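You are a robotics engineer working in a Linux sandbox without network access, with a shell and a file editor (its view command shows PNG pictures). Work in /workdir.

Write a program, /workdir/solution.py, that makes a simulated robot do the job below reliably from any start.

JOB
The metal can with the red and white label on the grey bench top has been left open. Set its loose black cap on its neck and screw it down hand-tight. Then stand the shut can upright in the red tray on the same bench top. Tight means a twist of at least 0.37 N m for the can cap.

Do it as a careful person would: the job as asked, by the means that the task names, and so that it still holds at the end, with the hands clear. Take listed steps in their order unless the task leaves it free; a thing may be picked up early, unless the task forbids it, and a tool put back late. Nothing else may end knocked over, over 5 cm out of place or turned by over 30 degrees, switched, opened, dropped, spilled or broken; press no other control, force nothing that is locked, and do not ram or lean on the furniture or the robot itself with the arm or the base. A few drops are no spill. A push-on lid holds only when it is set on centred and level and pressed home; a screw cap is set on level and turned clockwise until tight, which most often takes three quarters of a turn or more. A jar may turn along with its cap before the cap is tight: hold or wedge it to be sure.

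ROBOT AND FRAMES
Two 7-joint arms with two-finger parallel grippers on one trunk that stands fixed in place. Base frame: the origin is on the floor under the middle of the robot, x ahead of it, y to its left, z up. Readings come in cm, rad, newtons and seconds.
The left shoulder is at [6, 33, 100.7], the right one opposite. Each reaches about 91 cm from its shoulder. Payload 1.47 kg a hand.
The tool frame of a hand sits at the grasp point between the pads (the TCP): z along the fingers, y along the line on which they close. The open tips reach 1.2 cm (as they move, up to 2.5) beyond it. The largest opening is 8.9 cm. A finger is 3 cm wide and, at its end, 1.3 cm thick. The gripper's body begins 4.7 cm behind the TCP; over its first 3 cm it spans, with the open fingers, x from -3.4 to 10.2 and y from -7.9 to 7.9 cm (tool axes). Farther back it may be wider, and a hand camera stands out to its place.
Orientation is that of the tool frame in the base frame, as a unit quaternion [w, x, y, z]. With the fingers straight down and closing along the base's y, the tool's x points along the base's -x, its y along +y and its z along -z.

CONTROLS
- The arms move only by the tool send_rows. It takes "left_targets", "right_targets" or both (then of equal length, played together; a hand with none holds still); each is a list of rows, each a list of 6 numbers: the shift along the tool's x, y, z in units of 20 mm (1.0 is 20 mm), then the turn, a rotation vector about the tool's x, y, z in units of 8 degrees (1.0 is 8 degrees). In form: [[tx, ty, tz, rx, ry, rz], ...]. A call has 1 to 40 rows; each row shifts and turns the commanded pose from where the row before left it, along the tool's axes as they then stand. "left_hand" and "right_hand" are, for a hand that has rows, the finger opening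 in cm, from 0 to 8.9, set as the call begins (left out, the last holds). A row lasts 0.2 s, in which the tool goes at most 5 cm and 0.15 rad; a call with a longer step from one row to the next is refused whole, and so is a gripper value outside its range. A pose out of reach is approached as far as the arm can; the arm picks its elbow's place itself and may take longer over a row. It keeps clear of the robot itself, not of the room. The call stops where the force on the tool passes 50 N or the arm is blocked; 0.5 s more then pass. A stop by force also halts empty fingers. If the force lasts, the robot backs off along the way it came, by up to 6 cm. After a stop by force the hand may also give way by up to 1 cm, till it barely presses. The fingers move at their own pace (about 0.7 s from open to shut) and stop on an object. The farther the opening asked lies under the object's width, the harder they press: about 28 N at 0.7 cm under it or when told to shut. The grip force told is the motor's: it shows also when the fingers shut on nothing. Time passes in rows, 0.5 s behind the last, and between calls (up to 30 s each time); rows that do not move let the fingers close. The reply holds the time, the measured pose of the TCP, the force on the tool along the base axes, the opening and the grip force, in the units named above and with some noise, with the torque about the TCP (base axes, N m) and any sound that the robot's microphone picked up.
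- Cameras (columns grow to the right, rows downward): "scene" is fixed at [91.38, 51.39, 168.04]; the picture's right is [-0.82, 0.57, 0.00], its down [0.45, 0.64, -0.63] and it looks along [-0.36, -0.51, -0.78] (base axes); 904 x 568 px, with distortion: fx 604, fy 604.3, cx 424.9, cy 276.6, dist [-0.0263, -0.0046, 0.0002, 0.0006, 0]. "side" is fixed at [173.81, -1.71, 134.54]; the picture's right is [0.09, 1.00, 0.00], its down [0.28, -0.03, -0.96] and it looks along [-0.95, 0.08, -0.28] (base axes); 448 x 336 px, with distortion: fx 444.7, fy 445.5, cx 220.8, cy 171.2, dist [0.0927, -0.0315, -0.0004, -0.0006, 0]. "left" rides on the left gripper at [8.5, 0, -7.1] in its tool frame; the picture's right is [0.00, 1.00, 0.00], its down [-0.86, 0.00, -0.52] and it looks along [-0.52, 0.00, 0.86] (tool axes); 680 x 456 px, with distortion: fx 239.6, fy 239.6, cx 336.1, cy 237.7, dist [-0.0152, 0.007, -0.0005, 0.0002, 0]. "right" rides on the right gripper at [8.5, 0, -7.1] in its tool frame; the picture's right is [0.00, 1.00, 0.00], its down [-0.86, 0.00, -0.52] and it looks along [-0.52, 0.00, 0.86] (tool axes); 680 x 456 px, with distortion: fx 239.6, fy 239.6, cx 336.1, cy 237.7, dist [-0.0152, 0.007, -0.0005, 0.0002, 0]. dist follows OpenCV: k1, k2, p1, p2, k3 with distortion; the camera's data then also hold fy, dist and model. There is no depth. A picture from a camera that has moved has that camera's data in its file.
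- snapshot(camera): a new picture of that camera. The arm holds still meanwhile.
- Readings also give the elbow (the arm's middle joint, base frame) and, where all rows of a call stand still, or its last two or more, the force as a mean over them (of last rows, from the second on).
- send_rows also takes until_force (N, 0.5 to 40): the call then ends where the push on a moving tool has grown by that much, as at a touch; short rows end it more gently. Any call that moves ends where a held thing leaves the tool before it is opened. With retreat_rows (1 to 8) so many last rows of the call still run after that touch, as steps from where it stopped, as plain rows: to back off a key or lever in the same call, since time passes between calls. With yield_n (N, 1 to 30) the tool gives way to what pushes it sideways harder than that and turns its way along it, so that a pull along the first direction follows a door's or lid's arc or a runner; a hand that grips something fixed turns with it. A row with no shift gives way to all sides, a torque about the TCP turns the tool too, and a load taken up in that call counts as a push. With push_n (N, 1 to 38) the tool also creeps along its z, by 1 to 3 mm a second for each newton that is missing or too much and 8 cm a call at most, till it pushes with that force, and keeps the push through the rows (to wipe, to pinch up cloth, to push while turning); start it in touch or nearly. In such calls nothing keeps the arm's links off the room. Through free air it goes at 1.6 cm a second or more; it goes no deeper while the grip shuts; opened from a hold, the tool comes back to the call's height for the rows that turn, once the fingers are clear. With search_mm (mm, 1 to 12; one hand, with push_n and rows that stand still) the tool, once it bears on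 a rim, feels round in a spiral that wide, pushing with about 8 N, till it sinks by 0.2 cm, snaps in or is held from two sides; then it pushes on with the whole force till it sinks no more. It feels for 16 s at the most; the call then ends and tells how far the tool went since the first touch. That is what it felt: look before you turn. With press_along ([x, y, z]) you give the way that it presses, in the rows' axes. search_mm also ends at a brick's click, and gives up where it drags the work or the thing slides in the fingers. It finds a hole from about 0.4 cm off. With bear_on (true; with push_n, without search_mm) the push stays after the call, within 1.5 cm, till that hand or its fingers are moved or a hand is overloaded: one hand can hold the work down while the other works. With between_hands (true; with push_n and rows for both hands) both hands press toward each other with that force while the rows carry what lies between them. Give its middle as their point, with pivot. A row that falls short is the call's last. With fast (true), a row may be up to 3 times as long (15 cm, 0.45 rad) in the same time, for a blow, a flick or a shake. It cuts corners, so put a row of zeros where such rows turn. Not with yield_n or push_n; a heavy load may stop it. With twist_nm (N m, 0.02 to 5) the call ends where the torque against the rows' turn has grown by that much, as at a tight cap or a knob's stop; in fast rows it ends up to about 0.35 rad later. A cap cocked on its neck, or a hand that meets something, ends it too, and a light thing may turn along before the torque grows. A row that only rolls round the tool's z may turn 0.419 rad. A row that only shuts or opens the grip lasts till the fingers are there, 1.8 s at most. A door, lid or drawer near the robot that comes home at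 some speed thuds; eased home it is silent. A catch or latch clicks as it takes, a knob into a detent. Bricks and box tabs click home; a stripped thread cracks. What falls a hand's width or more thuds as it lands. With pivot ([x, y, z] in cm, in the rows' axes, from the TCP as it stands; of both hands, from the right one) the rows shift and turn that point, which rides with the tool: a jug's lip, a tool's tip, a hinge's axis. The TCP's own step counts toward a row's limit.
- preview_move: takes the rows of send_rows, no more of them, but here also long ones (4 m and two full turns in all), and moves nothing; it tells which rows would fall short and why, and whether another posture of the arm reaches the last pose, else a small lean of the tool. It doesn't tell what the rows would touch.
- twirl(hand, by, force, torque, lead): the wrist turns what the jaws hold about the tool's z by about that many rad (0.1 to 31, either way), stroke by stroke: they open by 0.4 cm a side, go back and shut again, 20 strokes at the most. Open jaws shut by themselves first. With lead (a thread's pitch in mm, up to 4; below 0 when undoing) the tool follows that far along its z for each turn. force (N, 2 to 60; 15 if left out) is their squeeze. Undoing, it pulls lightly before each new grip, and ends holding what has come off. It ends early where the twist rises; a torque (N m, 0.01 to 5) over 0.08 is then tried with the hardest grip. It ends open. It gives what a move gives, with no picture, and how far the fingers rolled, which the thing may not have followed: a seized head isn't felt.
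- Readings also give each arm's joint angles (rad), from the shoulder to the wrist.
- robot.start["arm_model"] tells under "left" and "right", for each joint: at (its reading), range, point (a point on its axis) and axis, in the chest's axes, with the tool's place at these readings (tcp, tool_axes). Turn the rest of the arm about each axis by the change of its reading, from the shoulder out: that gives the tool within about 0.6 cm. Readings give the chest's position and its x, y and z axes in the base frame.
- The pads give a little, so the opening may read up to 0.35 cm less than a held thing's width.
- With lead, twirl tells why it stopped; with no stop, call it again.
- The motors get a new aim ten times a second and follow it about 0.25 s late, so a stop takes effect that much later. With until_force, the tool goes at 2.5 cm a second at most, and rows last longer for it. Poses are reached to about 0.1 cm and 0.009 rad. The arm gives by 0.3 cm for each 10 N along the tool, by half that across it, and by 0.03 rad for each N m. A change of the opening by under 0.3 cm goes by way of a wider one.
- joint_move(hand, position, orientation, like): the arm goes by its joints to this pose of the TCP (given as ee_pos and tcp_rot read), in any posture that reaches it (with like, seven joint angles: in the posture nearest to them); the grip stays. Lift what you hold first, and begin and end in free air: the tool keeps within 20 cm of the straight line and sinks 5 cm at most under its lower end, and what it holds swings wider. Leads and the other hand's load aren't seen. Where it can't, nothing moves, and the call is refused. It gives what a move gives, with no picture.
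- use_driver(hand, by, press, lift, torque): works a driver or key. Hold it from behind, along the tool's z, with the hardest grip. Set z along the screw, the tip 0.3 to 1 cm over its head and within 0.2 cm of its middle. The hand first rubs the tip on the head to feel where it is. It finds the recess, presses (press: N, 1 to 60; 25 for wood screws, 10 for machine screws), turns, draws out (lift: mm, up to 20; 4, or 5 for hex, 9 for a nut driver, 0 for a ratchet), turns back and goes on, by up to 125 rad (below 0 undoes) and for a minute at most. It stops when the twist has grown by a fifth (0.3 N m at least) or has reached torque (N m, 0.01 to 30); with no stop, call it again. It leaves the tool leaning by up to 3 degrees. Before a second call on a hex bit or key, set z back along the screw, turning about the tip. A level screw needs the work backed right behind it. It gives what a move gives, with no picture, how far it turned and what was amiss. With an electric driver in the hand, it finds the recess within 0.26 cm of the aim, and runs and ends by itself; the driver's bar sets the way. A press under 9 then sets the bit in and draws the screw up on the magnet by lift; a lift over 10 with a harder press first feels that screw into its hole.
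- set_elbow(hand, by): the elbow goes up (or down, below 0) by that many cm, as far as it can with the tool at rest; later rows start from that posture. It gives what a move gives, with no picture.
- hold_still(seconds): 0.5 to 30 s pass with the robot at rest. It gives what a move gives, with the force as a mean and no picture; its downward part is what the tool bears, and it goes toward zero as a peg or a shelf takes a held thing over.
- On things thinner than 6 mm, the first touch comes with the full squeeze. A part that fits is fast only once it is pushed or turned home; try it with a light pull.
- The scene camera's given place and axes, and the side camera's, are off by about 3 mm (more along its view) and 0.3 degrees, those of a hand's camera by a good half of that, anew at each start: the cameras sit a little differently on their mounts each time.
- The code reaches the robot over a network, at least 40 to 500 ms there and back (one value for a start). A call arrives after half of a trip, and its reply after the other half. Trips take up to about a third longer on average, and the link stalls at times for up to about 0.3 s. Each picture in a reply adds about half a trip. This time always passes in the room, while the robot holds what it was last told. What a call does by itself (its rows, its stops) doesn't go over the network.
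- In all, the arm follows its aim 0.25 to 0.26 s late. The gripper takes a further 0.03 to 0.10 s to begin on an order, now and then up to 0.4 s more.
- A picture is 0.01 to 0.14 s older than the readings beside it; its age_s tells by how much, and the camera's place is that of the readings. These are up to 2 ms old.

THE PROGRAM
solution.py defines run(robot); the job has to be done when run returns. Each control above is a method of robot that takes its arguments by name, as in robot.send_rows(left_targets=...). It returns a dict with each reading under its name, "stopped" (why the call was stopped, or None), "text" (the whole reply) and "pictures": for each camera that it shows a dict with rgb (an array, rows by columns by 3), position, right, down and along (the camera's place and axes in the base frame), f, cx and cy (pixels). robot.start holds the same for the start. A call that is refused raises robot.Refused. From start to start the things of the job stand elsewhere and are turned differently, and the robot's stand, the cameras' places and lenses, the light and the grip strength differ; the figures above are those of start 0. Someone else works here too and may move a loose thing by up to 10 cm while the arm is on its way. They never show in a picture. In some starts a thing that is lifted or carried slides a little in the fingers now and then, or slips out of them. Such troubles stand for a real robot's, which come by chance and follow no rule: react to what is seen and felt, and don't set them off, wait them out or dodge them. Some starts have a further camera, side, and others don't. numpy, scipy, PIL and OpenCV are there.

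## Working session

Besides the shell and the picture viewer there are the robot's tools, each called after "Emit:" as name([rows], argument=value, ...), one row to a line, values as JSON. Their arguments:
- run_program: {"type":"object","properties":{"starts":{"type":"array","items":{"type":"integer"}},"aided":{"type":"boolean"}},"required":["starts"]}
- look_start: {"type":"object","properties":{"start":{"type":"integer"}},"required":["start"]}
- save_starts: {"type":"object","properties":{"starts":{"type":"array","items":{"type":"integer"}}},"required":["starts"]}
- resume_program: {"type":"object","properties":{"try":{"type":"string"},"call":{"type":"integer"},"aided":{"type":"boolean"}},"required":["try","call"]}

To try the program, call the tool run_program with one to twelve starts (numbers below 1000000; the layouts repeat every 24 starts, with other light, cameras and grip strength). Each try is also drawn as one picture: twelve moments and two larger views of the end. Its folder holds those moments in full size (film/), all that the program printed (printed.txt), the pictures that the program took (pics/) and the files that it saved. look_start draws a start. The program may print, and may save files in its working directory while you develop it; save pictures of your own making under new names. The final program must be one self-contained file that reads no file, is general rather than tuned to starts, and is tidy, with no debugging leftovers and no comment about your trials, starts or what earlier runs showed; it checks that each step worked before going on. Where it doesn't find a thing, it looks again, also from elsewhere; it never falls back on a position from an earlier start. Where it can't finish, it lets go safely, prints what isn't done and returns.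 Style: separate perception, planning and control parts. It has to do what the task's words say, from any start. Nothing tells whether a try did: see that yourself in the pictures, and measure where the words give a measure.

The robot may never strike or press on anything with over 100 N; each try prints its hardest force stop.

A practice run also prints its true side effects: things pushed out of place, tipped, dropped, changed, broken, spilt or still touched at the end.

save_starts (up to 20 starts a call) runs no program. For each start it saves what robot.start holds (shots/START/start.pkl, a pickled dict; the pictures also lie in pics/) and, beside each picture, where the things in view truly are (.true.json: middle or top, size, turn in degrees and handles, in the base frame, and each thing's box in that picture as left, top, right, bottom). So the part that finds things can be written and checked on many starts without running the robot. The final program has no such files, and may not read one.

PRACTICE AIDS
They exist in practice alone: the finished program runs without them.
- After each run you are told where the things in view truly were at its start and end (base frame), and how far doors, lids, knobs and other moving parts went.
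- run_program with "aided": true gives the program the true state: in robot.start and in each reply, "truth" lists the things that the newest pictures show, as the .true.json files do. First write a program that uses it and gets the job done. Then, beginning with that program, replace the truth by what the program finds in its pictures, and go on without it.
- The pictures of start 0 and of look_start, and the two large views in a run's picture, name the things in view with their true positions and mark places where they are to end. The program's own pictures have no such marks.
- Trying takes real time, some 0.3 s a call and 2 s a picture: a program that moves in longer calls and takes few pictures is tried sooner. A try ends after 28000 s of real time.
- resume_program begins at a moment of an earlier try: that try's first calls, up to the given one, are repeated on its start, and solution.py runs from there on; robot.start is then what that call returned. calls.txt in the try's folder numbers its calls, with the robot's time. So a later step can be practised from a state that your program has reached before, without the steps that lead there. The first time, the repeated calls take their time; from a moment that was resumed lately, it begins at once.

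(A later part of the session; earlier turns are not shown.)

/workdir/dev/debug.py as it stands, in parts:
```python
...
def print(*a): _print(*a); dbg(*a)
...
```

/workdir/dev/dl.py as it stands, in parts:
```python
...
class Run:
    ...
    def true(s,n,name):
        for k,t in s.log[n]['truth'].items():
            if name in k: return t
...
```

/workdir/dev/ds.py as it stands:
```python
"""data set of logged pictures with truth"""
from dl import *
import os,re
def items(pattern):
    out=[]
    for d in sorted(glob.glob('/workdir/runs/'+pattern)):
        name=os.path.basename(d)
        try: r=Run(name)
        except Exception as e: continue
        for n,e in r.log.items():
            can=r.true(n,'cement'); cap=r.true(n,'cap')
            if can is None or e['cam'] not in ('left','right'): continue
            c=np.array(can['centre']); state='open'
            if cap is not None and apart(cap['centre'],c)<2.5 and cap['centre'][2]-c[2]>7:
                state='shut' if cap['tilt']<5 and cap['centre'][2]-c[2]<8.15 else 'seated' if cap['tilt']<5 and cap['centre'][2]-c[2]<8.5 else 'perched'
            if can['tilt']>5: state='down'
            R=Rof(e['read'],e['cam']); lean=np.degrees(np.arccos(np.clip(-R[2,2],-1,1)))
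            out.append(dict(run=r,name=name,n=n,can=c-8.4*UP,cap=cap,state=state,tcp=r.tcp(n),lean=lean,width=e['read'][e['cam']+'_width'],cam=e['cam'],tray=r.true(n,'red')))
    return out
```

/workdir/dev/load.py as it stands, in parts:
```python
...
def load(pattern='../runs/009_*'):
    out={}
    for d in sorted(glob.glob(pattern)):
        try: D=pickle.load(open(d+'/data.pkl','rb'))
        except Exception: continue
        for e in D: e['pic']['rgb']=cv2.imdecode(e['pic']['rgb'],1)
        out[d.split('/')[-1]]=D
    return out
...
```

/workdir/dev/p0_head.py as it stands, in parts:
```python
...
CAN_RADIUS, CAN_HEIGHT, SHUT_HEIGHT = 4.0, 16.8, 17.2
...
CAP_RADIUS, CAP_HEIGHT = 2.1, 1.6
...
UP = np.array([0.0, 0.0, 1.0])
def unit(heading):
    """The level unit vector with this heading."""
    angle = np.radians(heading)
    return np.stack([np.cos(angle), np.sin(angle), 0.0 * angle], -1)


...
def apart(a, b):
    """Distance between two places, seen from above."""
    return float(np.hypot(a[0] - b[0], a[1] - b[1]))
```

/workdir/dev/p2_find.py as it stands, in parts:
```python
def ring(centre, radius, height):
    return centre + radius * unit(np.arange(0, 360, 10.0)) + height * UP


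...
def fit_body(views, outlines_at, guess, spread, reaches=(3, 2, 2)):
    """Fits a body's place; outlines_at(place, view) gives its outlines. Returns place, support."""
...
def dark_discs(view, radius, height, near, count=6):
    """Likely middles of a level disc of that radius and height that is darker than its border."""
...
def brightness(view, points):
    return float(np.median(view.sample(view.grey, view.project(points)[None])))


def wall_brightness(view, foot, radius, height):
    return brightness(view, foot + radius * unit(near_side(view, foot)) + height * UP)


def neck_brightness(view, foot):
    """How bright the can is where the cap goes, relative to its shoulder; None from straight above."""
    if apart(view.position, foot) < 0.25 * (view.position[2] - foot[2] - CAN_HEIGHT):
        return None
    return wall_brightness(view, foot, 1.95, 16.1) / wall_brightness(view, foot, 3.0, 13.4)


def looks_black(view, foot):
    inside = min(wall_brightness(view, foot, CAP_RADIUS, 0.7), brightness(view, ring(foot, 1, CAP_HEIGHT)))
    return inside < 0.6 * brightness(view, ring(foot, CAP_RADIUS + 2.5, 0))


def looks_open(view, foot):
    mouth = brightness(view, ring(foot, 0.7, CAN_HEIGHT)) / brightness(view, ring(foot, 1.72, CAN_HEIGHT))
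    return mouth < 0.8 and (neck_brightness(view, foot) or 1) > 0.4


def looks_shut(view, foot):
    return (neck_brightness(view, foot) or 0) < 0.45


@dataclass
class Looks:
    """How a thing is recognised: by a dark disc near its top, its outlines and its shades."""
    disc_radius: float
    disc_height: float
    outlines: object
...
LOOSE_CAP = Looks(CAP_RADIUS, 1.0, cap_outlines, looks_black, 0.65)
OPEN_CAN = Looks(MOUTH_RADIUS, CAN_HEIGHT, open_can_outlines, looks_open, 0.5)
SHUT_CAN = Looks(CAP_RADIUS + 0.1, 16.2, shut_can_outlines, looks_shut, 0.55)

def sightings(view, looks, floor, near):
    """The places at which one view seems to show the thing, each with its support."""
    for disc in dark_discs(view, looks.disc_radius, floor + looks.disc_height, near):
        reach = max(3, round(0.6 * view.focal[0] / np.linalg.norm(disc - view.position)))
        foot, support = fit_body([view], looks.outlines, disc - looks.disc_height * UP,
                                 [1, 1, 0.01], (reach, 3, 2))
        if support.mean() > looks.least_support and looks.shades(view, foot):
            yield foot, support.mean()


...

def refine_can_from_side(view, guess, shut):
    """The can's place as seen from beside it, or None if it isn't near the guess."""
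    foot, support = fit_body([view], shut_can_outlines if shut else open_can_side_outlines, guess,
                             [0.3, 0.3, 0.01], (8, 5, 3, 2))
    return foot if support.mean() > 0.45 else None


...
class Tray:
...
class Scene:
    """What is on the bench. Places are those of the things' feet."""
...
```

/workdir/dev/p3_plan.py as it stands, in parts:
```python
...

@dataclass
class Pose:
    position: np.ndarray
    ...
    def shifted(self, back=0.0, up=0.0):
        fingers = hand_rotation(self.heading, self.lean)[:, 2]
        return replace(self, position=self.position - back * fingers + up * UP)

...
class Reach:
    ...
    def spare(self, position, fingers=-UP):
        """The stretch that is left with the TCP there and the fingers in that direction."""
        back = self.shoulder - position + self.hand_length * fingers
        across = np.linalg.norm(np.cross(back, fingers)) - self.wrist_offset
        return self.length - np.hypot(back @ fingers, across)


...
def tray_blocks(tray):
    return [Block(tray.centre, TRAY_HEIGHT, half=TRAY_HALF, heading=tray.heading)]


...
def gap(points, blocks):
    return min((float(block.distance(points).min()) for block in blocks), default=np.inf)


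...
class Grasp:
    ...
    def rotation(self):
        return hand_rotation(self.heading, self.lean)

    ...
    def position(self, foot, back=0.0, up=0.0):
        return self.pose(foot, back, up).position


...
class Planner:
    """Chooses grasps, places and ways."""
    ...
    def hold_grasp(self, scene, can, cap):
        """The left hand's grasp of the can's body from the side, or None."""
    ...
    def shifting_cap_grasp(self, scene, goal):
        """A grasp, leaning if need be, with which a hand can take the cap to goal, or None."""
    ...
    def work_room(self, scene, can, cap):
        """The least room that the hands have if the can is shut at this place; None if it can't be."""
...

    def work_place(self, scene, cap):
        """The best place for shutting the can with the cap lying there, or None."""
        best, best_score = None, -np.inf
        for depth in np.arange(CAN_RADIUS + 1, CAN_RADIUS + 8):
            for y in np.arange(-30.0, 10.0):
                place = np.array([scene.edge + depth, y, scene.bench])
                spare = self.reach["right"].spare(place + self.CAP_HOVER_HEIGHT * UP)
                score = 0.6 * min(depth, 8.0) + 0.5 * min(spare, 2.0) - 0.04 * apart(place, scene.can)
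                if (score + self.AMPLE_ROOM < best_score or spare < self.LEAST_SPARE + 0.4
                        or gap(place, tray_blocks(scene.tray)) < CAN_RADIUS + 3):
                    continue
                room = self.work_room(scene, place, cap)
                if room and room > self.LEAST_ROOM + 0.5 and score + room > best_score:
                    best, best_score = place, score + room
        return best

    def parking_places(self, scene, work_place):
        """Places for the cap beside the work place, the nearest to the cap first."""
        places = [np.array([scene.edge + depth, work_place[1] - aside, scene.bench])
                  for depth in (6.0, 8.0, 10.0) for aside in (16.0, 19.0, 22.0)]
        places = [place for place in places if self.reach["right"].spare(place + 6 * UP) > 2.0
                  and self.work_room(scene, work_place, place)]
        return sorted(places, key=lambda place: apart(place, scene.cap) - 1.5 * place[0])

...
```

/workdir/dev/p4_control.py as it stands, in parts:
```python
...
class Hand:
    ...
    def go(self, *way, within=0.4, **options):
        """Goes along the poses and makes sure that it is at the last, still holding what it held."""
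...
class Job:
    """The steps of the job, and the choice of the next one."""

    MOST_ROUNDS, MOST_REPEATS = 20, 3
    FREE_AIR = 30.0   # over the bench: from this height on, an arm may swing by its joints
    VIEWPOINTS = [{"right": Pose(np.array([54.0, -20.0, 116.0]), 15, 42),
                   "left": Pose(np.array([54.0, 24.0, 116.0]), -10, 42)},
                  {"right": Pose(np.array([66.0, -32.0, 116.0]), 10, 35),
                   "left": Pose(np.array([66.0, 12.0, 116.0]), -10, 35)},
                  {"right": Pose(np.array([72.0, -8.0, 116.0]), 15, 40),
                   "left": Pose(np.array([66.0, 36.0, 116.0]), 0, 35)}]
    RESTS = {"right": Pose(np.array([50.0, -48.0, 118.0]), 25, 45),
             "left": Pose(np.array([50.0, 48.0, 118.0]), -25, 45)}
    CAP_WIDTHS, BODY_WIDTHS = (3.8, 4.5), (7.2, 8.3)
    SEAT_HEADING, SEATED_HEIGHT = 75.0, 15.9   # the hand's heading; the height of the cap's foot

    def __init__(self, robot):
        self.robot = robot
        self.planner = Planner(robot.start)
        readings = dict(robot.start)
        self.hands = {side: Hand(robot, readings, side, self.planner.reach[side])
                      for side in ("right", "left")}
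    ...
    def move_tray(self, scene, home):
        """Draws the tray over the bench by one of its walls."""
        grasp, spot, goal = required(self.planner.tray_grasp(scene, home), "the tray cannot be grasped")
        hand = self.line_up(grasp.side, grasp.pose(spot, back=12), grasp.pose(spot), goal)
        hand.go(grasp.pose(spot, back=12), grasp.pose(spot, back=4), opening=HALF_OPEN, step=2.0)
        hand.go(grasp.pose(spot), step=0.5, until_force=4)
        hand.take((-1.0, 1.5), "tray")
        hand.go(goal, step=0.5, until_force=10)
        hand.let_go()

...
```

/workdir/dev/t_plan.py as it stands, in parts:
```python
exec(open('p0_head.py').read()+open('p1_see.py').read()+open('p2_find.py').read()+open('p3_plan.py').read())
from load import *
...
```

View /workdir/pics/z.png

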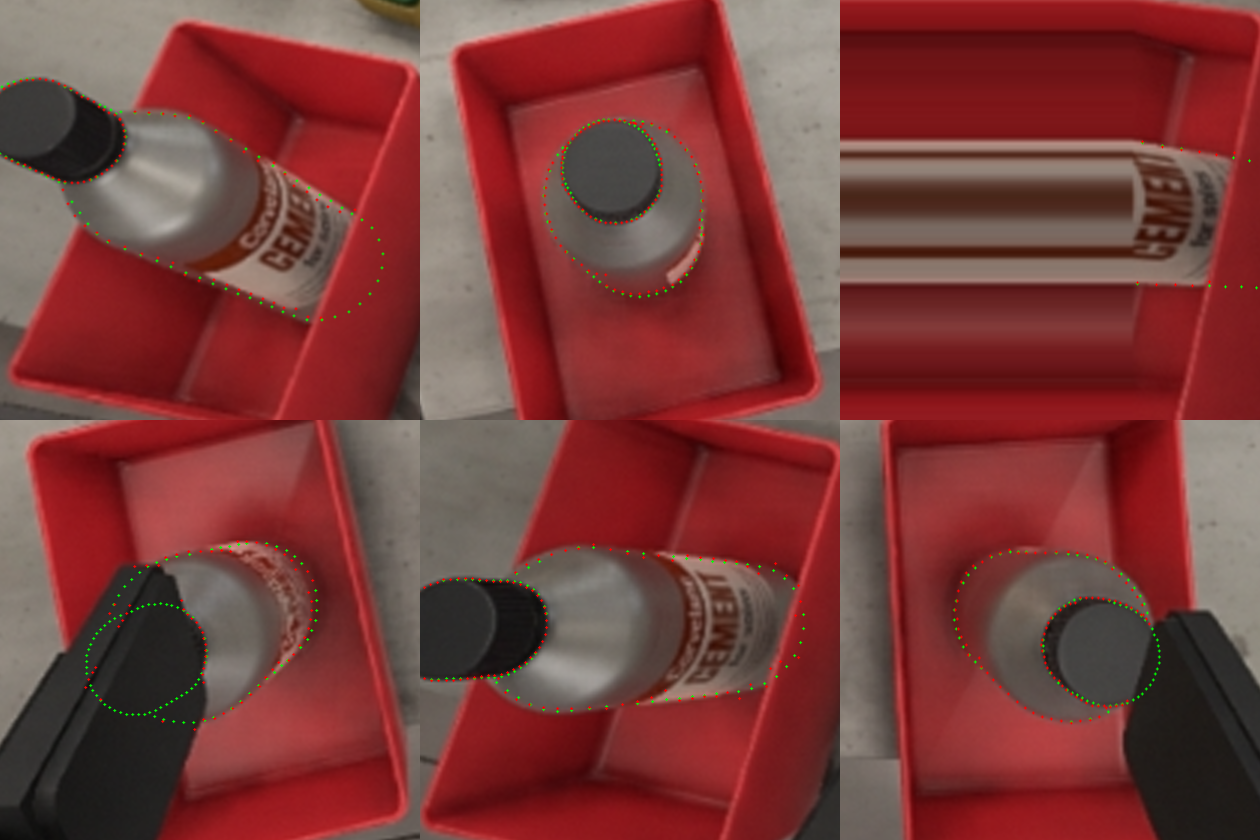

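```bash
cd /workdir/dev; python3 - <<'E'
from dl import *
r=Run('026_start1')
V={n:r.view(n) for n in (130,131,138)}
c=np.array(r.true(130,'cement')['centre'])-8.4*UP
for n,view in V.items():
    looks=SHUT_CAN
    for disc in dark_discs(view, looks.disc_radius, 80.08 + looks.disc_height, None)[:2]:
        reach = max(3, round(0.6 * view.focal[0] / np.linalg.norm(disc - view.position)))
        foot, support = fit_body([view], looks.outlines, disc - looks.disc_height * UP, [1, 1, 0.01], (reach, 3, 2))
        print(n,disc-c,reach,foot-c,support,neck_brightness(view,foot))
E
```

```text
130 [-0.06 -0.78 15.88] 3 [-0.06 -0.84 -0.32] [[0.23 0.47]] 0.27342914700259446
130 [16.26 11.58 15.88] 3 [16.04 11.84 -0.32] [[0.33 0.29]] 0.8312335952914143
131 [ 0.06  0.06 15.88] 4 [ 0.24  0.07 -0.32] [[0.98 0.92]] 0.48536426113182657
131 [31.98 19.5  15.88] 3 [31.94 19.02 -0.32] [[0.52 0.08]] 0.12596016793751047
138 [ 0.3  -0.54 15.88] 3 [ 0.01  0.39 -0.32] [[0.4  0.56]] 0.18329910452322662
138 [-0.42  1.86 15.88] 3 [-0.23  1.14 -0.32] [[0.45 0.52]] 0.18337086623355708
```

```bash
cd /workdir/dev; cp p2_find.py p2_find.v3; cp p3_plan.py p3_plan.v3; cp p4_control.py p4_control.v4; python3 - <<'E'
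s=open('p2_find.py').read()
a=s.index('def neck_brightness'); b=s.index('@dataclass\nclass Looks')
s=s[:a]+'''def neck_brightness(view, foot):
    """How bright the can is where the cap goes, relative to its shoulder; None from straight above."""
    if apart(view.position, foot) < 0.4 * (view.position[2] - foot[2] - CAN_HEIGHT):
        return None
    return wall_brightness(view, foot, 1.95, 16.1) / wall_brightness(view, foot, 3.0, 13.4)


def has_dark_mouth(view, foot):
    return brightness(view, ring(foot, 0.7, CAN_HEIGHT)) < 0.8 * brightness(view, ring(foot, 1.72, CAN_HEIGHT))


def looks_black(view, foot):
    inside = min(wall_brightness(view, foot, CAP_RADIUS, 0.7), brightness(view, ring(foot, 1, CAP_HEIGHT)))
    return inside < 0.6 * brightness(view, ring(foot, CAP_RADIUS + 2.5, 0))


def looks_open(view, foot):
    return has_dark_mouth(view, foot) and (neck_brightness(view, foot) or 1) > 0.4


def looks_shut(view, foot):
    neck = neck_brightness(view, foot)
    return not has_dark_mouth(view, foot) if neck is None else neck < 0.45


'''+s[b:]
a=s.index('def sightings'); b=s.index('def refine_can_from_side')
s=s[:a]+'''def sighting(view, looks, guess):
    """The place close to the guess at which one view shows the thing, with its support; or None."""
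    distance = np.linalg.norm(guess + looks.disc_height * UP - view.position)
    reach = max(4, round(0.6 * view.focal[0] / distance))
    foot, support = fit_body([view], looks.outlines, guess, [1, 1, 0.01], (reach, 3, 2))
    if support.mean() > looks.least_support and looks.shades(view, foot):
        return foot, support.mean()
    return None


def find_thing(views, looks, floor, near=None):
    """The middle of the thing's foot, which stands at the height floor, or None.

    Where there is more than one view, what one of them suggests has to show in another as well.
    """
    clues = [(view, seen) for view in views
             for disc in dark_discs(view, looks.disc_radius, floor + looks.disc_height, near)
             if (seen := sighting(view, looks, disc - looks.disc_height * UP))]
    groups = [[clue] + [seen for view in views if view is not own and (seen := sighting(view, looks, clue[0]))]
              for own, clue in clues]
    groups = [group for group in groups if len(group) >= min(2, len(views))]
    best = max(groups, key=lambda group: sum(support for _, support in group), default=None)
    return best and np.mean([foot for foot, _ in best], axis=0)


'''+s[b:]
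open('p2_find.py','w').write(s)
E
cat > t_survey2.py <<'E'
from ds import *
import collections,time
from multiprocessing import Pool
VP=[((54,-20),(54,24)),((66,-32),(66,12)),((72,-8),(66,36))]
def work(name):
    I={i['n']:i for i in items(name)}; out=[]; cnt=collections.Counter()
    for n,i in I.items():
        j=I.get(n+1)
        if not j or i['cam']!='right' or j['cam']!='left' or i['tcp'][2]<112 or j['tcp'][2]<112: continue
        k=[k for k,(a,b) in enumerate(VP) if apart(a,i['tcp'])<1 and apart(b,j['tcp'])<1]
        if not k: continue
        key=(k[0],j['state'],tuple(np.round(j['can']/3)),j['cap'] and tuple(np.round(np.array(j['cap']['centre'])/3))); cnt[key]+=1
        if cnt[key]>1: continue
        V=[i['run'].view(n),i['run'].view(n+1)]; c=j['can']; o=f"{name} {n} vp{k[0]} {j['state']:7} can {c.round()} "
        for nm,L,t in (('O',OPEN_CAN,c),('S',SHUT_CAN,c),('C',LOOSE_CAP,j['cap'] and np.array(j['cap']['centre']))):
            f=find_thing(V,L,80)
            o+=f"| {nm} "+(f"e={apart(f,t):.2f} " if f is not None and t is not None else 'FOUND ' if f is not None else '- ')
        out.append(o)
    return out
if __name__=='__main__':
    cv2.setNumThreads(1)
    names=[os.path.basename(d) for p in sys.argv[1:] for d in sorted(glob.glob('/workdir/runs/'+p))]
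    with Pool(2) as p:
        for o in p.imap(work,names): print('\n'.join(o),flush=True)
E
export OMP_NUM_THREADS=1 OPENBLAS_NUM_THREADS=1; time python3 t_survey2.py '026_*' '025_*' > /tmp/sv.txt; cat /tmp/sv.txt
```

```text
026_start1 7 vp0 open    can [ 58. -12.  80.] | O e=0.06 | S - | C e=0.11 
026_start1 56 vp0 shut    can [ 58. -12.  80.] | O - | S e=0.05 | C - 
026_start1 60 vp1 shut    can [ 58. -12.  80.] | O - | S e=0.12 | C - 
026_start1 84 vp0 shut    can [68. 20. 80.] | O - | S e=0.31 | C - 
026_start1 108 vp0 shut    can [65. 38. 80.] | O - | S - | C - 
026_start1 112 vp1 shut    can [65. 38. 80.] | O - | S - | C - 
026_start1 130 vp0 shut    can [64. 26. 80.] | O - | S e=0.58 | C - 
026_start1 134 vp1 shut    can [64. 26. 80.] | O - | S - | C - 
026_start1 138 vp2 shut    can [64. 26. 80.] | O - | S - | C - 
026_start22 7 vp0 open    can [78. -8. 80.] | O e=0.13 | S - | C e=0.16 
026_start22 33 vp0 open    can [78. -8. 80.] | O e=0.27 | S - | C e=0.43 
026_start22 60 vp0 open    can [ 71. -27.  80.] | O e=0.21 | S - | C - 
026_start22 64 vp1 open    can [ 71. -27.  80.] | O e=0.24 | S - | C - 
026_start22 230 vp0 shut    can [ 71. -27.  80.] | O - | S e=0.28 | C - 
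026_start22 234 vp1 shut    can [ 71. -27.  80.] | O - | S e=0.13 | C - 
026_start22 259 vp0 shut    can [81. -9. 80.] | O - | S e=0.24 | C - 
026_start22 284 vp0 shut    can [81. 11. 80.] | O - | S e=0.66 | C - 
026_start22 288 vp1 shut    can [81. 11. 80.] | O - | S e=0.77 | C - 
026_start22 306 vp0 shut    can [80.  0. 80.] | O - | S e=0.58 | C - 
026_start41 7 vp0 open    can [78. -9. 80.] | O e=0.17 | S - | C e=0.11 
026_start41 32 vp0 open    can [66. -5. 80.] | O e=0.05 | S - | C e=0.03 
026_start41 36 vp1 open    can [66. -5. 80.] | O e=0.11 | S - | C e=0.13 
026_start41 63 vp0 open    can [64. -5. 80.] | O e=0.03 | S - | C - 
026_start41 68 vp1 open    can [64. -5. 80.] | O e=0.13 | S - | C e=0.13 
026_start41 120 vp0 shut    can [64. -5. 80.] | O - | S e=0.08 | C - 
026_start41 145 vp0 shut    can [72. -0. 80.] | O - | S e=0.10 | C - 
026_start41 193 vp0 shut    can [72. 20. 80.] | O - | S e=0.39 | C - 
026_start41 198 vp1 shut    can [72. 20. 80.] | O - | S - | C - 
026_start41 204 vp2 shut    can [72. 20. 80.] | O - | S e=0.07 | C - 
026_start41 224 vp0 shut    can [71.  8. 80.] | O - | S e=0.31 | C - 
025_start30 7 vp0 open    can [81. -8. 80.] | O e=0.12 | S - | C e=0.07 
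025_start30 31 vp0 open    can [65. -5. 80.] | O e=0.03 | S - | C - 
025_start30 35 vp1 open    can [65. -5. 80.] | O e=0.03 | S - | C e=0.05 
025_start30 82 vp0 shut    can [65. -5. 80.] | O - | S e=0.08 | C - 
025_start30 105 vp0 shut    can [71. 18. 80.] | O - | S e=0.25 | C - 
025_start30 128 vp0 shut    can [66. 33. 80.] | O - | S - | C - 
025_start30 132 vp1 shut    can [66. 33. 80.] | O - | S - | C - 
025_start32 8 vp0 open    can [79. -1. 80.] | O e=0.24 | S - | C e=0.22 
025_start32 34 vp0 open    can [66. -7. 80.] | O e=0.18 | S - | C - 
025_start32 39 vp1 open    can [66. -7. 80.] | O e=0.15 | S - | C e=0.18 
025_start32 94 vp0 shut    can [66. -7. 80.] | O - | S e=0.15 | C - 
025_start32 118 vp0 shut    can [77.  8. 80.] | O - | S e=0.15 | C - 
025_start32 142 vp0 shut    can [73. 28. 80.] | O - | S e=0.75 | C - 
025_start32 146 vp1 shut    can [73. 28. 80.] | O - | S - | C - 
025_start35 7 vp0 open    can [ 70. -10.  80.] | O e=0.14 | S - | C - 
025_start35 11 vp1 open    can [ 70. -10.  80.] | O e=0.05 | S - | C e=0.11 
025_start35 34 vp0 open    can [ 68. -11.  80.] | O e=0.14 | S - | C - 
025_start35 38 vp1 open    can [ 68. -11.  80.] | O e=0.14 | S - | C e=0.11 
025_start35 86 vp0 shut    can [ 68. -11.  80.] | O - | S e=0.07 | C - 
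025_start35 109 vp0 shut    can [66.  3. 80.] | O - | S e=0.04 | C - 
025_start35 154 vp0 shut    can [70. 23. 80.] | O - | S e=0.65 | C - 
025_start35 158 vp1 shut    can [70. 23. 80.] | O - | S - | C - 
025_start36 7 vp0 open    can [84. -1. 80.] | O e=0.08 | S - | C e=0.02 
025_start36 33 vp0 open    can [65. -3. 80.] | O e=0.10 | S - | C - 
025_start36 37 vp1 open    can [65. -3. 80.] | O e=0.04 | S - | C e=0.05 
025_start36 85 vp0 shut    can [65. -3. 80.] | O - | S e=0.06 | C - 
025_start36 109 vp0 shut    can [78. 29. 80.] | O - | S e=0.18 | C - 
025_start36 113 vp1 shut    can [78. 29. 80.] | O - | S - | C - 
025_start36 138 vp0 shut    can [71. 47. 80.] | O - | S - | C - 
025_start36 143 vp1 shut    can [71. 47. 80.] | O - | S - | C - 
025_start36 148 vp2 shut    can [71. 47. 80.] | O - | S - | C - 
025_start37 7 vp0 open    can [67.  3. 80.] | O e=0.01 | S - | C e=0.09 
025_start37 30 vp0 open    can [66. -7. 80.] | O e=0.12 | S - | C - 
025_start37 34 vp1 open    can [66. -7. 80.] | O e=0.08 | S - | C e=0.17 
025_start37 83 vp0 shut    can [66. -7. 80.] | O - | S e=0.05 | C - 
025_start37 107 vp0 shut    can [72. 10. 80.] | O - | S e=0.12 | C - 
025_start37 131 vp0 shut    can [72. 30. 80.] | O - | S e=0.46 | C - 
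025_start37 136 vp1 shut    can [72. 30. 80.] | O - | S - | C - 
025_start39 7 vp0 open    can [82. -9. 80.] | O e=0.24 | S - | C e=0.27 
025_start39 33 vp0 open    can [65. -4. 80.] | O e=0.19 | S - | C - 
025_start39 37 vp1 open    can [65. -4. 80.] | O e=0.11 | S - | C e=0.09 
025_start39 86 vp0 shut    can [65. -4. 80.] | O - | S e=0.22 | C - 
025_start39 110 vp0 shut    can [77. 25. 80.] | O - | S e=0.23 | C - 
025_start39 133 vp0 shut    can [71. 40. 80.] | O - | S - | C - 
025_start39 137 vp1 shut    can [71. 40. 80.] | O - | S - | C - 
025_start40 7 vp0 open    can [77. -3. 80.] | O e=0.10 | S - | C e=0.13 
025_start40 30 vp0 open    can [65. -4. 80.] | O e=0.12 | S - | C - 
025_start40 34 vp1 open    can [65. -4. 80.] | O e=0.14 | S - | C e=0.13 
025_start40 80 vp0 shut    can [65. -4. 80.] | O - | S e=0.11 | C - 
025_start40 103 vp0 shut    can [71. 14. 80.] | O - | S e=0.16 | C - 
025_start40 126 vp0 shut    can [74. 34. 80.] | O - | S e=0.88 | C - 
025_start40 130 vp1 shut    can [74. 34. 80.] | O - | S - | C - 
025_start41 8 vp0 open    can [78. -9. 80.] | O e=0.10 | S - | C e=0.06 
025_start41 32 vp0 open    can [66. -5. 80.] | O e=0.04 | S - | C e=0.02 
025_start41 36 vp1 open    can [66. -5. 80.] | O e=0.10 | S - | C e=0.13 
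025_start41 86 vp0 shut    can [66. -5. 80.] | O - | S e=0.04 | C - 
025_start41 110 vp0 shut    can [72. -0. 80.] | O - | S e=0.07 | C - 
025_start41 161 vp0 shut    can [73. 15. 80.] | O - | S e=0.15 | C - 
025_start41 212 vp0 shut    can [73. 32. 80.] | O - | S e=0.21 | C - 
025_start41 236 vp0 shut    can [74. 52. 80.] | O - | S - | C - 
025_start41 240 vp1 shut    can [74. 52. 80.] | O - | S - | C - 
025_start41 244 vp2 shut    can [74. 52. 80.] | O - | S - | C - 
025_start42 7 vp0 open    can [78. -6. 80.] | O e=0.18 | S - | C e=0.19 
025_start42 33 vp0 open    can [66. -7. 80.] | O e=0.25 | S - | C - 
025_start42 38 vp1 open    can [66. -7. 80.] | O e=0.22 | S - | C e=0.20 
025_start42 90 vp0 shut    can [66. -7. 80.] | O - | S e=0.21 | C - 
025_start42 115 vp0 shut    can [76. 16. 80.] | O - | S e=0.31 | C - 
025_start42 120 vp1 shut    can [76. 16. 80.] | O - | S - | C - 
025_start42 124 vp2 shut    can [76. 16. 80.] | O - | S e=0.05 | C - 
025_start42 148 vp0 shut    can [71. 31. 80.] | O - | S e=0.73 | C - 
025_start42 153 vp1 shut    can [71. 31. 80.] | O - | S - | C - 
025_start44 7 vp0 open    can [81.  4. 80.] | O e=0.07 | S - | C e=0.10 
025_start44 32 vp0 open    can [65. -5. 80.] | O e=0.01 | S - | C e=0.11 
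025_start44 80 vp0 shut    can [65. -5. 80.] | O - | S e=0.10 | C - 
025_start44 104 vp0 shut    can [70. 16. 80.] | O - | S e=0.15 | C - 
025_start44 128 vp0 shut    can [67. 32. 80.] | O - | S e=0.50 | C - 
025_start44 132 vp1 shut    can [67. 32. 80.] | O - | S - | C - 
025_start45 7 vp0 open    can [84. -5. 80.] | O e=0.21 | S - | C e=0.17 
025_start45 11 vp1 open    can [84. -5. 80.] | O e=0.22 | S - | C e=0.19 
025_start45 35 vp0 open    can [67. -7. 80.] | O e=0.17 | S - | C - 
025_start45 39 vp1 open    can [67. -7. 80.] | O e=0.13 | S - | C e=0.11 
025_start45 87 vp0 shut    can [67. -7. 80.] | O - | S e=0.20 | C - 
025_start45 110 vp0 shut    can [67. -1. 80.] | O - | S e=0.07 | C - 
025_start45 134 vp0 shut    can [70. 19. 80.] | O - | S e=0.48 | C - 
025_start45 138 vp1 shut    can [70. 19. 80.] | O - | S - | C - 
025_start46 7 vp0 open    can [78. -8. 80.] | O e=0.10 | S - | C e=0.15 
025_start46 33 vp0 open    can [78. -8. 80.] | O e=0.15 | S - | C e=0.23 
025_start46 58 vp0 open    can [ 71. -26.  80.] | O e=0.19 | S - | C - 
025_start46 62 vp1 open    can [ 71. -26.  80.] | O e=0.05 | S - | C - 
025_start46 112 vp0 shut    can [ 71. -26.  80.] | O - | S e=0.22 | C - 
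025_start46 116 vp1 shut    can [ 71. -26.  80.] | O - | S e=0.10 | C - 
025_start46 140 vp0 shut    can [81. -9. 80.] | O - | S e=0.26 | C - 
025_start46 165 vp0 shut    can [81. 11. 80.] | O - | S e=0.64 | C - 
025_start46 169 vp1 shut    can [81. 11. 80.] | O - | S e=0.56 | C - 
real	5m22.716s
user	5m0.480s
sys	0m32.230s
```

```bash
cd /workdir/dev; grep -n "read_scene\|^==\|Setback\|TRUE" ../runs/026_start22/log.txt | cut -c1-260 | head -70
```

```text
1:        TRUE ment can [78.1, -7.9, 88.4] 0 -88.0
2:        TRUE rts tray [80.8, 11.0, 84.2] 0 -102.0
3:== clear_hands
8:== survey
10:        TRUE can cap [77.0, -25.0, 80.8] 0 -90.0
20:      read_scene -> Scene(bench=np.float64(80.00667881371534), edge=65.25, tray=Tray(centre=array([80.72, 11.16, 80.01]), heading=np.float64(78.14827021218251)), can=array([78.09, -7.77, 80.01]), cap=array([ 77.07, -24.86,  80.01])) (2.2s)
21:== move_cap
25:== take_cap
38:        TRUE can cap [76.9, -25.0, 82.2] 0 -90.0
40:        TRUE can cap [73.2, -42.8, 81.8] 1 -90.0
42:        TRUE can cap [73.3, -42.9, 80.8] 0 -91.0
44:== clear_hands
52:== survey
60:      read_scene -> Scene(bench=np.float64(80.00667881371534), edge=65.25, tray=Tray(centre=array([80.71, 11.33, 80.01]), heading=np.float64(78.47447417392995)), can=array([78.13, -7.63, 80.01]), cap=array([ 73.53, -42.53,  80.01])) (2.1s)
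61:== move_can
62:== take_can
79:        TRUE ment can [78.0, -8.0, 89.7] 1 -88.0
81:        TRUE ment can [71.2, -27.0, 89.7] 0 -88.0
83:        TRUE ment can [71.3, -27.1, 88.4] 0 -88.0
85:== clear_hands
93:== survey
102:      read_scene -> None (2.1s)
110:      read_scene -> Scene(bench=np.float64(80.00667881371534), edge=65.25, tray=Tray(centre=array([80.74, 11.3 , 80.04]), heading=np.float64(78.13247361502462)), can=array([ 71.39, -26.89,  80.01]), cap=array([ 73.39, -42.68,  80.01])) (3.7s)
111:== move_can
112:== take_can
128:        TRUE ment can [71.3, -26.8, 89.6] 1 -88.0
130:        TRUE ment can [71.6, -26.9, 89.8] 0 -88.0
132:        TRUE ment can [71.5, -27.0, 88.4] 0 -88.0
134:== clear_hands
142:== survey
150:      read_scene -> None (2.1s)
158:      read_scene -> Scene(bench=np.float64(80.00667881371534), edge=65.25, tray=Tray(centre=array([80.75, 11.25, 80.03]), heading=np.float64(78.03668604249651)), can=array([ 71.58, -26.77,  80.01]), cap=array([ 73.4 , -42.74,  80.01])) (3.8s)
159:== move_can
160:== take_can
177:        TRUE ment can [71.4, -27.0, 89.6] 0 -88.0
180:        TRUE ment can [71.5, -27.0, 88.4] 0 -88.0
182:== clear_hands
190:== survey
198:      read_scene -> None (2.0s)
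206:      read_scene -> Scene(bench=np.float64(80.00667881371534), edge=65.25, tray=Tray(centre=array([80.69, 11.32, 80.06]), heading=np.float64(78.12905017070128)), can=array([ 71.6 , -26.83,  80.01]), cap=array([ 73.35, -42.64,  80.01])) (3.7s)
207:== move_can
208:== take_can
224:        TRUE ment can [71.7, -26.9, 89.7] 0 -88.0
227:        TRUE ment can [71.6, -26.8, 88.4] 0 -88.0
229:== clear_hands
237:== survey
245:      read_scene -> None (2.1s)
253:      read_scene -> Scene(bench=np.float64(80.00667881371534), edge=65.25, tray=Tray(centre=array([80.73, 11.23, 80.06]), heading=np.float64(77.95238968555618)), can=array([ 71.6 , -26.65,  80.01]), cap=array([ 73.37, -42.75,  80.01])) (3.8s)
254:== move_can
255:== take_can
270:        TRUE ment can [71.4, -26.6, 89.6] 1 -88.0
272:        TRUE ment can [71.4, -27.0, 89.6] 0 -88.0
274:        TRUE ment can [71.4, -27.0, 88.4] 0 -88.0
276:== clear_hands
284:== survey
292:      read_scene -> None (2.1s)
300:      read_scene -> Scene(bench=np.float64(80.00667881371534), edge=65.25, tray=Tray(centre=array([80.71, 11.35, 80.03]), heading=np.float64(78.067070543809)), can=array([ 71.41, -26.7 ,  80.01]), cap=array([ 73.42, -42.67,  80.01])) (3.9s)
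301:== take_can
323:== take_cap
335:        TRUE can cap [71.3, -26.9, 99.0] 1 -90.0
336:== seat_cap
338:        TRUE ment can [71.5, -26.8, 88.4] 0 -87.0
339:        TRUE can cap [71.5, -26.8, 96.7] 0 -90.0
341:        TRUE ment can [71.9, -26.6, 88.4] 1 -87.0
342:        TRUE can cap [72.0, -26.6, 96.7] 1 -89.0
346:        TRUE ment can [71.5, -26.9, 88.4] 0 -87.0
347:        TRUE can cap [71.5, -26.9, 96.7] 0 -90.0
348:== screw_cap
352:        TRUE can cap [71.4, -26.8, 96.4] 0 8.0
358:== clear_hands
```

```bash
cd /workdir/dev; python3 - <<'E'
from dl import *
r=Run('026_start22'); P=Planner(r.start)
tray=Tray(np.array([80.74, 11.3 , 80.04]),78.1); cap=np.array([ 73.39, -42.68,  80.01])
for can in ([ 71.39, -26.89,  80.01],[ 71.58, -26.77,  80.01],[ 71.6 , -26.65,  80.01],[ 71.41, -26.7 ,  80.01],[71.25,-27,80]):
    can=np.array(can); sc=Scene(80.01,65.25,tray,can,cap)
    h=P.hold_grasp(sc,can,cap)
    print(can,P.reach['right'].spare(can+20.8*UP),h,P.work_room(sc,can,cap),P.work_place(sc,cap))
    for heading in range(-45,1,5):
        g=Grasp('left',heading,83,7); print('    ',heading,round(P.reach['left'].spare(g.position(can),g.rotation[:,2]),2),g.position(can,P.reach['left'].hand_length)[0].round(1),end='')
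    print()
print(P.reach['left'].hand_length)
E
```

```text
[ 71.39 -26.89  80.01] 1.7216475163537055 None None [ 71.25 -27.    80.01]
     -45 -0.09 54.1     -40 -0.1 52.6     -35 0.49 51.3     -30 0.86 50.2     -25 0.98 49.2     -20 0.83 48.4     -15 0.42 47.7     -10 -0.26 47.3     -5 -1.18 47.0     0 -2.33 46.9
[ 71.58 -26.77  80.01] 1.5372756048227316 None None [ 71.25 -27.    80.01]
     -45 -0.14 54.3     -40 -0.17 52.8     -35 0.42 51.5     -30 0.8 50.4     -25 0.92 49.4     -20 0.78 48.6     -15 0.37 47.9     -10 -0.29 47.5     -5 -1.21 47.2     0 -2.35 47.1
[ 71.6  -26.65  80.01] 1.508414596853079 None None [ 71.25 -27.    80.01]
     -45 -0.06 54.3     -40 -0.12 52.8     -35 0.47 51.5     -30 0.86 50.4     -25 0.99 49.4     -20 0.85 48.6     -15 0.44 47.9     -10 -0.22 47.5     -5 -1.13 47.2     0 -2.27 47.1
[ 71.41 -26.7   80.01] 1.6868302190979705 Grasp(side='left', heading=-25, lean=83.0, height=7.0, short=0.0, room=3.5) 3.5 [ 71.25 -27.    80.01]
     -45 0.03 54.1     -40 0.0 52.6     -35 0.59 51.3     -30 0.97 50.2     -25 1.09 49.2     -20 0.95 48.4     -15 0.54 47.7     -10 -0.13 47.3     -5 -1.05 47.0     0 -2.19 46.9
[ 71.25 -27.    80.  ] 1.8630990469898592 Grasp(side='left', heading=-25, lean=83.0, height=7.0, short=0.0, room=3.5) 3.5 [ 71.25 -27.    80.01]
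     -45 -0.08 53.9     -40 -0.06 52.5     -35 0.53 51.2     -30 0.9 50.0     -25 1.01 49.0     -20 0.85 48.2     -15 0.43 47.6     -10 -0.25 47.1     -5 -1.17 46.8     0 -2.33 46.8
24.680000000000003
```

```bash
cd /workdir/dev; python3 - <<'E'
s=open('p3_plan.py').read()
a=s.index('    def work_place'); b=s.index('    def parking_places')
s=s[:a]+'''    def assured_work_room(self, scene, place, cap):
        """As work_room, for a can that is set down a little off that place in any direction."""
        rooms = [self.work_room(scene, place + 0.6 * unit(heading), cap) for heading in (0, 90, 180, 270)]
        return min(rooms) if all(rooms) else None

    def work_place(self, scene, cap):
        """The best place for shutting the can with the cap lying there, or None."""
        scored = []
        for depth, y in product(np.arange(CAN_RADIUS + 1, CAN_RADIUS + 8), np.arange(-30.0, 10.0)):
            place = np.array([scene.edge + depth, y, scene.bench])
            spare = self.reach["right"].spare(place + self.CAP_HOVER_HEIGHT * UP)
            if spare > self.LEAST_SPARE and gap(place, tray_blocks(scene.tray)) > CAN_RADIUS + 3:
                score = 0.6 * min(depth, 8.0) + 0.5 * min(spare, 2.0) - 0.04 * apart(place, scene.can)
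                scored.append((score, place))
        best, best_score = None, -np.inf
        for score, place in sorted(scored, key=lambda pair: -pair[0]):
            if score + self.AMPLE_ROOM <= best_score:
                break
            room = self.work_room(scene, place, cap) and self.assured_work_room(scene, place, cap)
            if room and score + room > best_score:
                best, best_score = place, score + room
        return best

'''+s[b:]
s=s.replace("and self.work_room(scene, work_place, place)]","and self.assured_work_room(scene, work_place, place)]")
open('p3_plan.py','w').write(s)
s=open('p4_control.py').read()
a=s.index('    VIEWPOINTS = ['); b=s.index('    RESTS = {')
s=s[:a]+'''    VIEWPOINTS = [{"right": Pose(np.array([54.0, -20.0, 116.0]), 15, 42),
                   "left": Pose(np.array([54.0, 24.0, 116.0]), -10, 42)},
                  {"right": Pose(np.array([66.0, -32.0, 116.0]), 10, 35),
                   "left": Pose(np.array([52.0, 44.0, 116.0]), -5, 42)},
                  {"right": Pose(np.array([52.0, -2.0, 116.0]), 25, 42),
                   "left": Pose(np.array([68.0, 36.0, 116.0]), 0, 35)},
                  {"right": Pose(np.array([54.0, -42.0, 116.0]), 10, 42),
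                   "left": Pose(np.array([70.0, 4.0, 116.0]), -15, 38)}]
'''+s[b:]
s=s.replace("        hand.go(goal, step=0.5, until_force=10)","        hand.go(goal.shifted(up=0.3), step=0.5, until_force=10)")
open('p4_control.py','w').write(s)
E
cat > t_wp.py <<'E'
from dl import *
import time
for i,s,edge,tc,ty,can,cap in pickle.load(open('layouts.pkl','rb')):
    P=Planner(s); o=f'{i:2} edge {edge} cap {cap[:2]} '
    for de in (-0.25,0.25):
        t=time.time()
        sc=Scene(80,max(edge,55)+de,Tray(tc,ty),can,cap); w=P.work_place(sc,cap); c=cap
        if w is None:
            w=P.work_place(sc,None); c=P.parking_places(sc,w)[0]; g=P.shifting_cap_grasp(sc,c); w=P.work_place(sc,c); o+=f' park {c[:2]} {g is not None}'
        o+=f' | {w[:2]} room {P.work_room(sc,w,c):.1f} {time.time()-t:.1f}s'
    print(o)
E
python3 t_wp.py
```

```text
 0 edge 60 cap [ 71.88 -20.57]  | [65.75 -7.  ] room 3.5 10.2s | [66.25 -7.  ] room 3.5 5.7s
 1 edge 50 cap [ 67.12 -25.99]  | [ 62.75 -11.  ] room 3.5 1.2s | [ 63.25 -11.  ] room 3.5 1.7s
 2 edge 60 cap [ 72.37 -24.38]  | [ 67.75 -10.  ] room 3.5 4.8s | [ 67.25 -10.  ] room 3.5 5.1s
 3 edge 55 cap [ 66.82 -14.65]  | [62.75  0.  ] room 3.5 4.7s | [62.25  0.  ] room 3.5 4.6s
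 4 edge 60 cap [ 72.71 -14.5 ]  | [ 66.75 -30.  ] room 3.0 22.5s | [ 67.25 -30.  ] room 2.5 20.9s
 5 edge 55 cap [ 66.89 -19.27]  | [63.75 -3.  ] room 3.5 1.1s | [63.25 -2.  ] room 3.5 1.1s
 6 edge 55 cap [ 66.68 -20.17]  | [64.75 -5.  ] room 3.5 5.5s | [64.25 -4.  ] room 3.5 7.8s
 7 edge 60 cap [ 71.55 -25.22]  | [ 67.75 -11.  ] room 3.5 2.9s | [ 67.25 -10.  ] room 3.5 5.9s
 8 edge 60 cap [ 71.97 -19.78]  | [65.75 -7.  ] room 3.5 6.7s | [66.25 -7.  ] room 3.4 5.6s
 9 edge 60 cap [ 71.31 -20.2 ]  | [65.75 -6.  ] room 3.5 9.2s | [66.25 -7.  ] room 3.5 7.3s
10 edge 55 cap [ 67.22 -20.2 ]  | [ 59.75 -11.  ] room 1.3 3.6s park [ 65.25 -32.  ] True | [ 64.25 -15.  ] room 3.5 29.2s
11 edge 60 cap [ 71.89 -25.2 ]  | [ 67.75 -11.  ] room 3.5 2.5s | [ 67.25 -11.  ] room 3.5 3.8s
12 edge 60 cap [ 72.18 -14.25]  | [ 66.75 -30.  ] room 2.7 18.5s | [ 66.25 -30.  ] room 3.1 20.0s
13 edge 60 cap [ 72.35 -20.25]  | [65.75 -7.  ] room 3.5 6.6s | [66.25 -7.  ] room 3.5 8.3s
14 edge 55 cap [ 66.92 -15.25]  | [62.75  0.  ] room 3.5 6.8s | [63.25 -1.  ] room 3.5 4.8s
15 edge 60 cap [ 71.89 -15.18]  | [64.75 -4.  ] room 3.3 19.9s | [ 67.25 -30.  ] room 1.5 12.4s
16 edge 60 cap [ 71.65 -14.72]  | [ 66.75 -30.  ] room 1.9 17.4s | [ 66.25 -30.  ] room 2.4 13.3s
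17 edge 55 cap [ 66.63 -19.29]  | [63.75 -3.  ] room 3.5 11.7s | [64.25 -4.  ] room 3.5 11.0s
18 edge 60 cap [ 71.59 -20.38]  | [65.75 -7.  ] room 3.5 4.7s | [66.25 -7.  ] room 3.5 7.4s
19 edge 60 cap [ 71.63 -20.01]  | [ 64.75 -10.  ] room 2.0 7.9s | [ 65.25 -10.  ] room 1.4 4.3s
20 edge 55 cap [ 67.28 -25.47]  | [64.75 -5.  ] room 3.5 0.9s | [64.25 -4.  ] room 3.5 0.9s
21 edge 60 cap [ 71.55 -20.54]  | [65.75 -7.  ] room 3.5 6.2s | [66.25 -7.  ] room 3.5 7.4s
22 edge 65 cap [ 76.98 -24.72]  park [ 74.75 -40.  ] True | [ 70.75 -24.  ] room 3.5 8.5s park [ 73.25 -42.  ] True | [ 71.25 -26.  ] room 3.5 5.4s
23 edge 60 cap [ 71.54 -24.69]  | [ 67.75 -11.  ] room 2.6 17.0s | [ 67.25 -11.  ] room 2.7 20.6s
```

```bash
cd /workdir/dev; uptime; ps aux --sort=-%cpu | head -4; python3 - <<'E'
s=open('p3_plan.py').read()
a=s.index('    def assured_work_room'); b=s.index('    def work_place')
s=s[:a]+'''    def forgives_error(self, scene, place, cap):
        """Tells if the can may be shut even if it is set down a little off that place."""
        return all(self.work_room(scene, place + 0.5 * unit(heading), cap) for heading in (0, 90, 180, 270))

'''+s[b:]
s=s.replace('''            room = self.work_room(scene, place, cap) and self.assured_work_room(scene, place, cap)
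            if room and score + room > best_score:''','''            room = self.work_room(scene, place, cap)
            if room and score + room > best_score and self.forgives_error(scene, place, cap):''')
s=s.replace("self.assured_work_room(scene, work_place, place)]","self.forgives_error(scene, work_place, place)]")
open('p3_plan.py','w').write(s)
E
export OMP_NUM_THREADS=1 OPENBLAS_NUM_THREADS=1; python3 t_wp.py
```

```text
 15:39:02 up  6:05,  0 users,  load average: 1.07, 1.25, 1.54
USER       PID %CPU %MEM    VSZ   RSS TTY      STAT START   TIME COMMAND
root      3968  0.6  0.0      0     0 ?        I    13:22   0:50 [kdamond.0]
root         1  0.5  0.3  67464 13064 ?        S<Ll 09:33   2:07 /process_api --firecracker-init --addr 0.0.0.0:2024 --max-ws-buffer-size 32768 --block-local-connections --log-vsock-port 5002 --control-vsock-port 5001 --listen-vsock-port 2024 --tcp-readiness-only --auth-required
 0 edge 60 cap [ 71.88 -20.57]  | [66.75 -8.  ] room 3.1 3.7s | [66.25 -7.  ] room 3.5 5.4s
 1 edge 50 cap [ 67.12 -25.99]  | [ 62.75 -12.  ] room 3.5 0.7s | [ 63.25 -12.  ] room 3.5 0.7s
 2 edge 60 cap [ 72.37 -24.38]  | [ 67.75 -11.  ] room 3.4 1.9s | [ 67.25 -10.  ] room 3.5 3.0s
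 3 edge 55 cap [ 66.82 -14.65]  | [62.75  0.  ] room 3.5 2.6s | [63.25 -1.  ] room 3.1 2.9s
 4 edge 60 cap [ 72.71 -14.5 ]  | [ 66.75 -30.  ] room 3.0 7.5s | [ 66.25 -30.  ] room 3.3 13.9s
 5 edge 55 cap [ 66.89 -19.27]  | [63.75 -3.  ] room 3.5 1.3s | [63.25 -2.  ] room 3.5 0.9s
 6 edge 55 cap [ 66.68 -20.17]  | [64.75 -5.  ] room 3.5 6.4s | [64.25 -5.  ] room 3.5 6.9s
 7 edge 60 cap [ 71.55 -25.22]  | [ 67.75 -11.  ] room 3.5 3.0s | [ 68.25 -12.  ] room 3.1 3.7s
 8 edge 60 cap [ 71.97 -19.78]  | [65.75 -7.  ] room 3.5 4.5s | [66.25 -7.  ] room 3.4 3.4s
 9 edge 60 cap [ 71.31 -20.2 ]  | [65.75 -7.  ] room 3.5 6.6s | [66.25 -7.  ] room 3.5 8.5s
10 edge 55 cap [ 67.22 -20.2 ]  | [ 59.75 -11.  ] room 1.3 4.2s park [ 65.25 -31.  ] True | [ 64.25 -15.  ] room 3.5 16.3s
11 edge 60 cap [ 71.89 -25.2 ]  | [ 67.75 -11.  ] room 3.5 1.7s | [ 68.25 -12.  ] room 3.1 3.1s
12 edge 60 cap [ 72.18 -14.25]  | [ 67.75 -30.  ] room 2.3 8.8s | [ 67.25 -30.  ] room 2.5 7.4s
13 edge 60 cap [ 72.35 -20.25]  | [65.75 -7.  ] room 3.5 3.8s | [66.25 -8.  ] room 3.4 4.2s
14 edge 55 cap [ 66.92 -15.25]  | [62.75 -1.  ] room 3.5 1.0s | [63.25 -1.  ] room 3.5 2.2s
15 edge 60 cap [ 71.89 -15.18]  | [64.75 -3.  ] room 3.5 10.6s | [65.25 -4.  ] room 3.0 9.3s
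16 edge 60 cap [ 71.65 -14.72]  | [64.75 -3.  ] room 3.4 9.1s | [ 65.25 -30.  ] room 3.1 10.5s
17 edge 55 cap [ 66.63 -19.29]  | [63.75 -4.  ] room 3.5 7.0s | [64.25 -5.  ] room 3.5 5.8s
18 edge 60 cap [ 71.59 -20.38]  | [65.75 -7.  ] room 3.5 4.7s | [66.25 -7.  ] room 3.5 4.2s
19 edge 60 cap [ 71.63 -20.01]  | [ 64.75 -10.  ] room 2.0 4.5s | [65.25 -9.  ] room 1.7 4.4s
20 edge 55 cap [ 67.28 -25.47]  | [64.75 -5.  ] room 3.5 0.6s | [64.25 -4.  ] room 3.5 0.9s
21 edge 60 cap [ 71.55 -20.54]  | [65.75 -7.  ] room 3.5 4.7s | [66.25 -7.  ] room 3.5 6.1s
22 edge 65 cap [ 76.98 -24.72]  park [ 74.75 -40.  ] True | [ 70.75 -24.  ] room 3.5 10.8s park [ 73.25 -42.  ] True | [ 71.25 -26.  ] room 3.5 6.4s
23 edge 60 cap [ 71.54 -24.69]  | [ 67.75 -11.  ] room 2.6 4.5s | [ 67.25 -11.  ] room 2.7 5.5s
```

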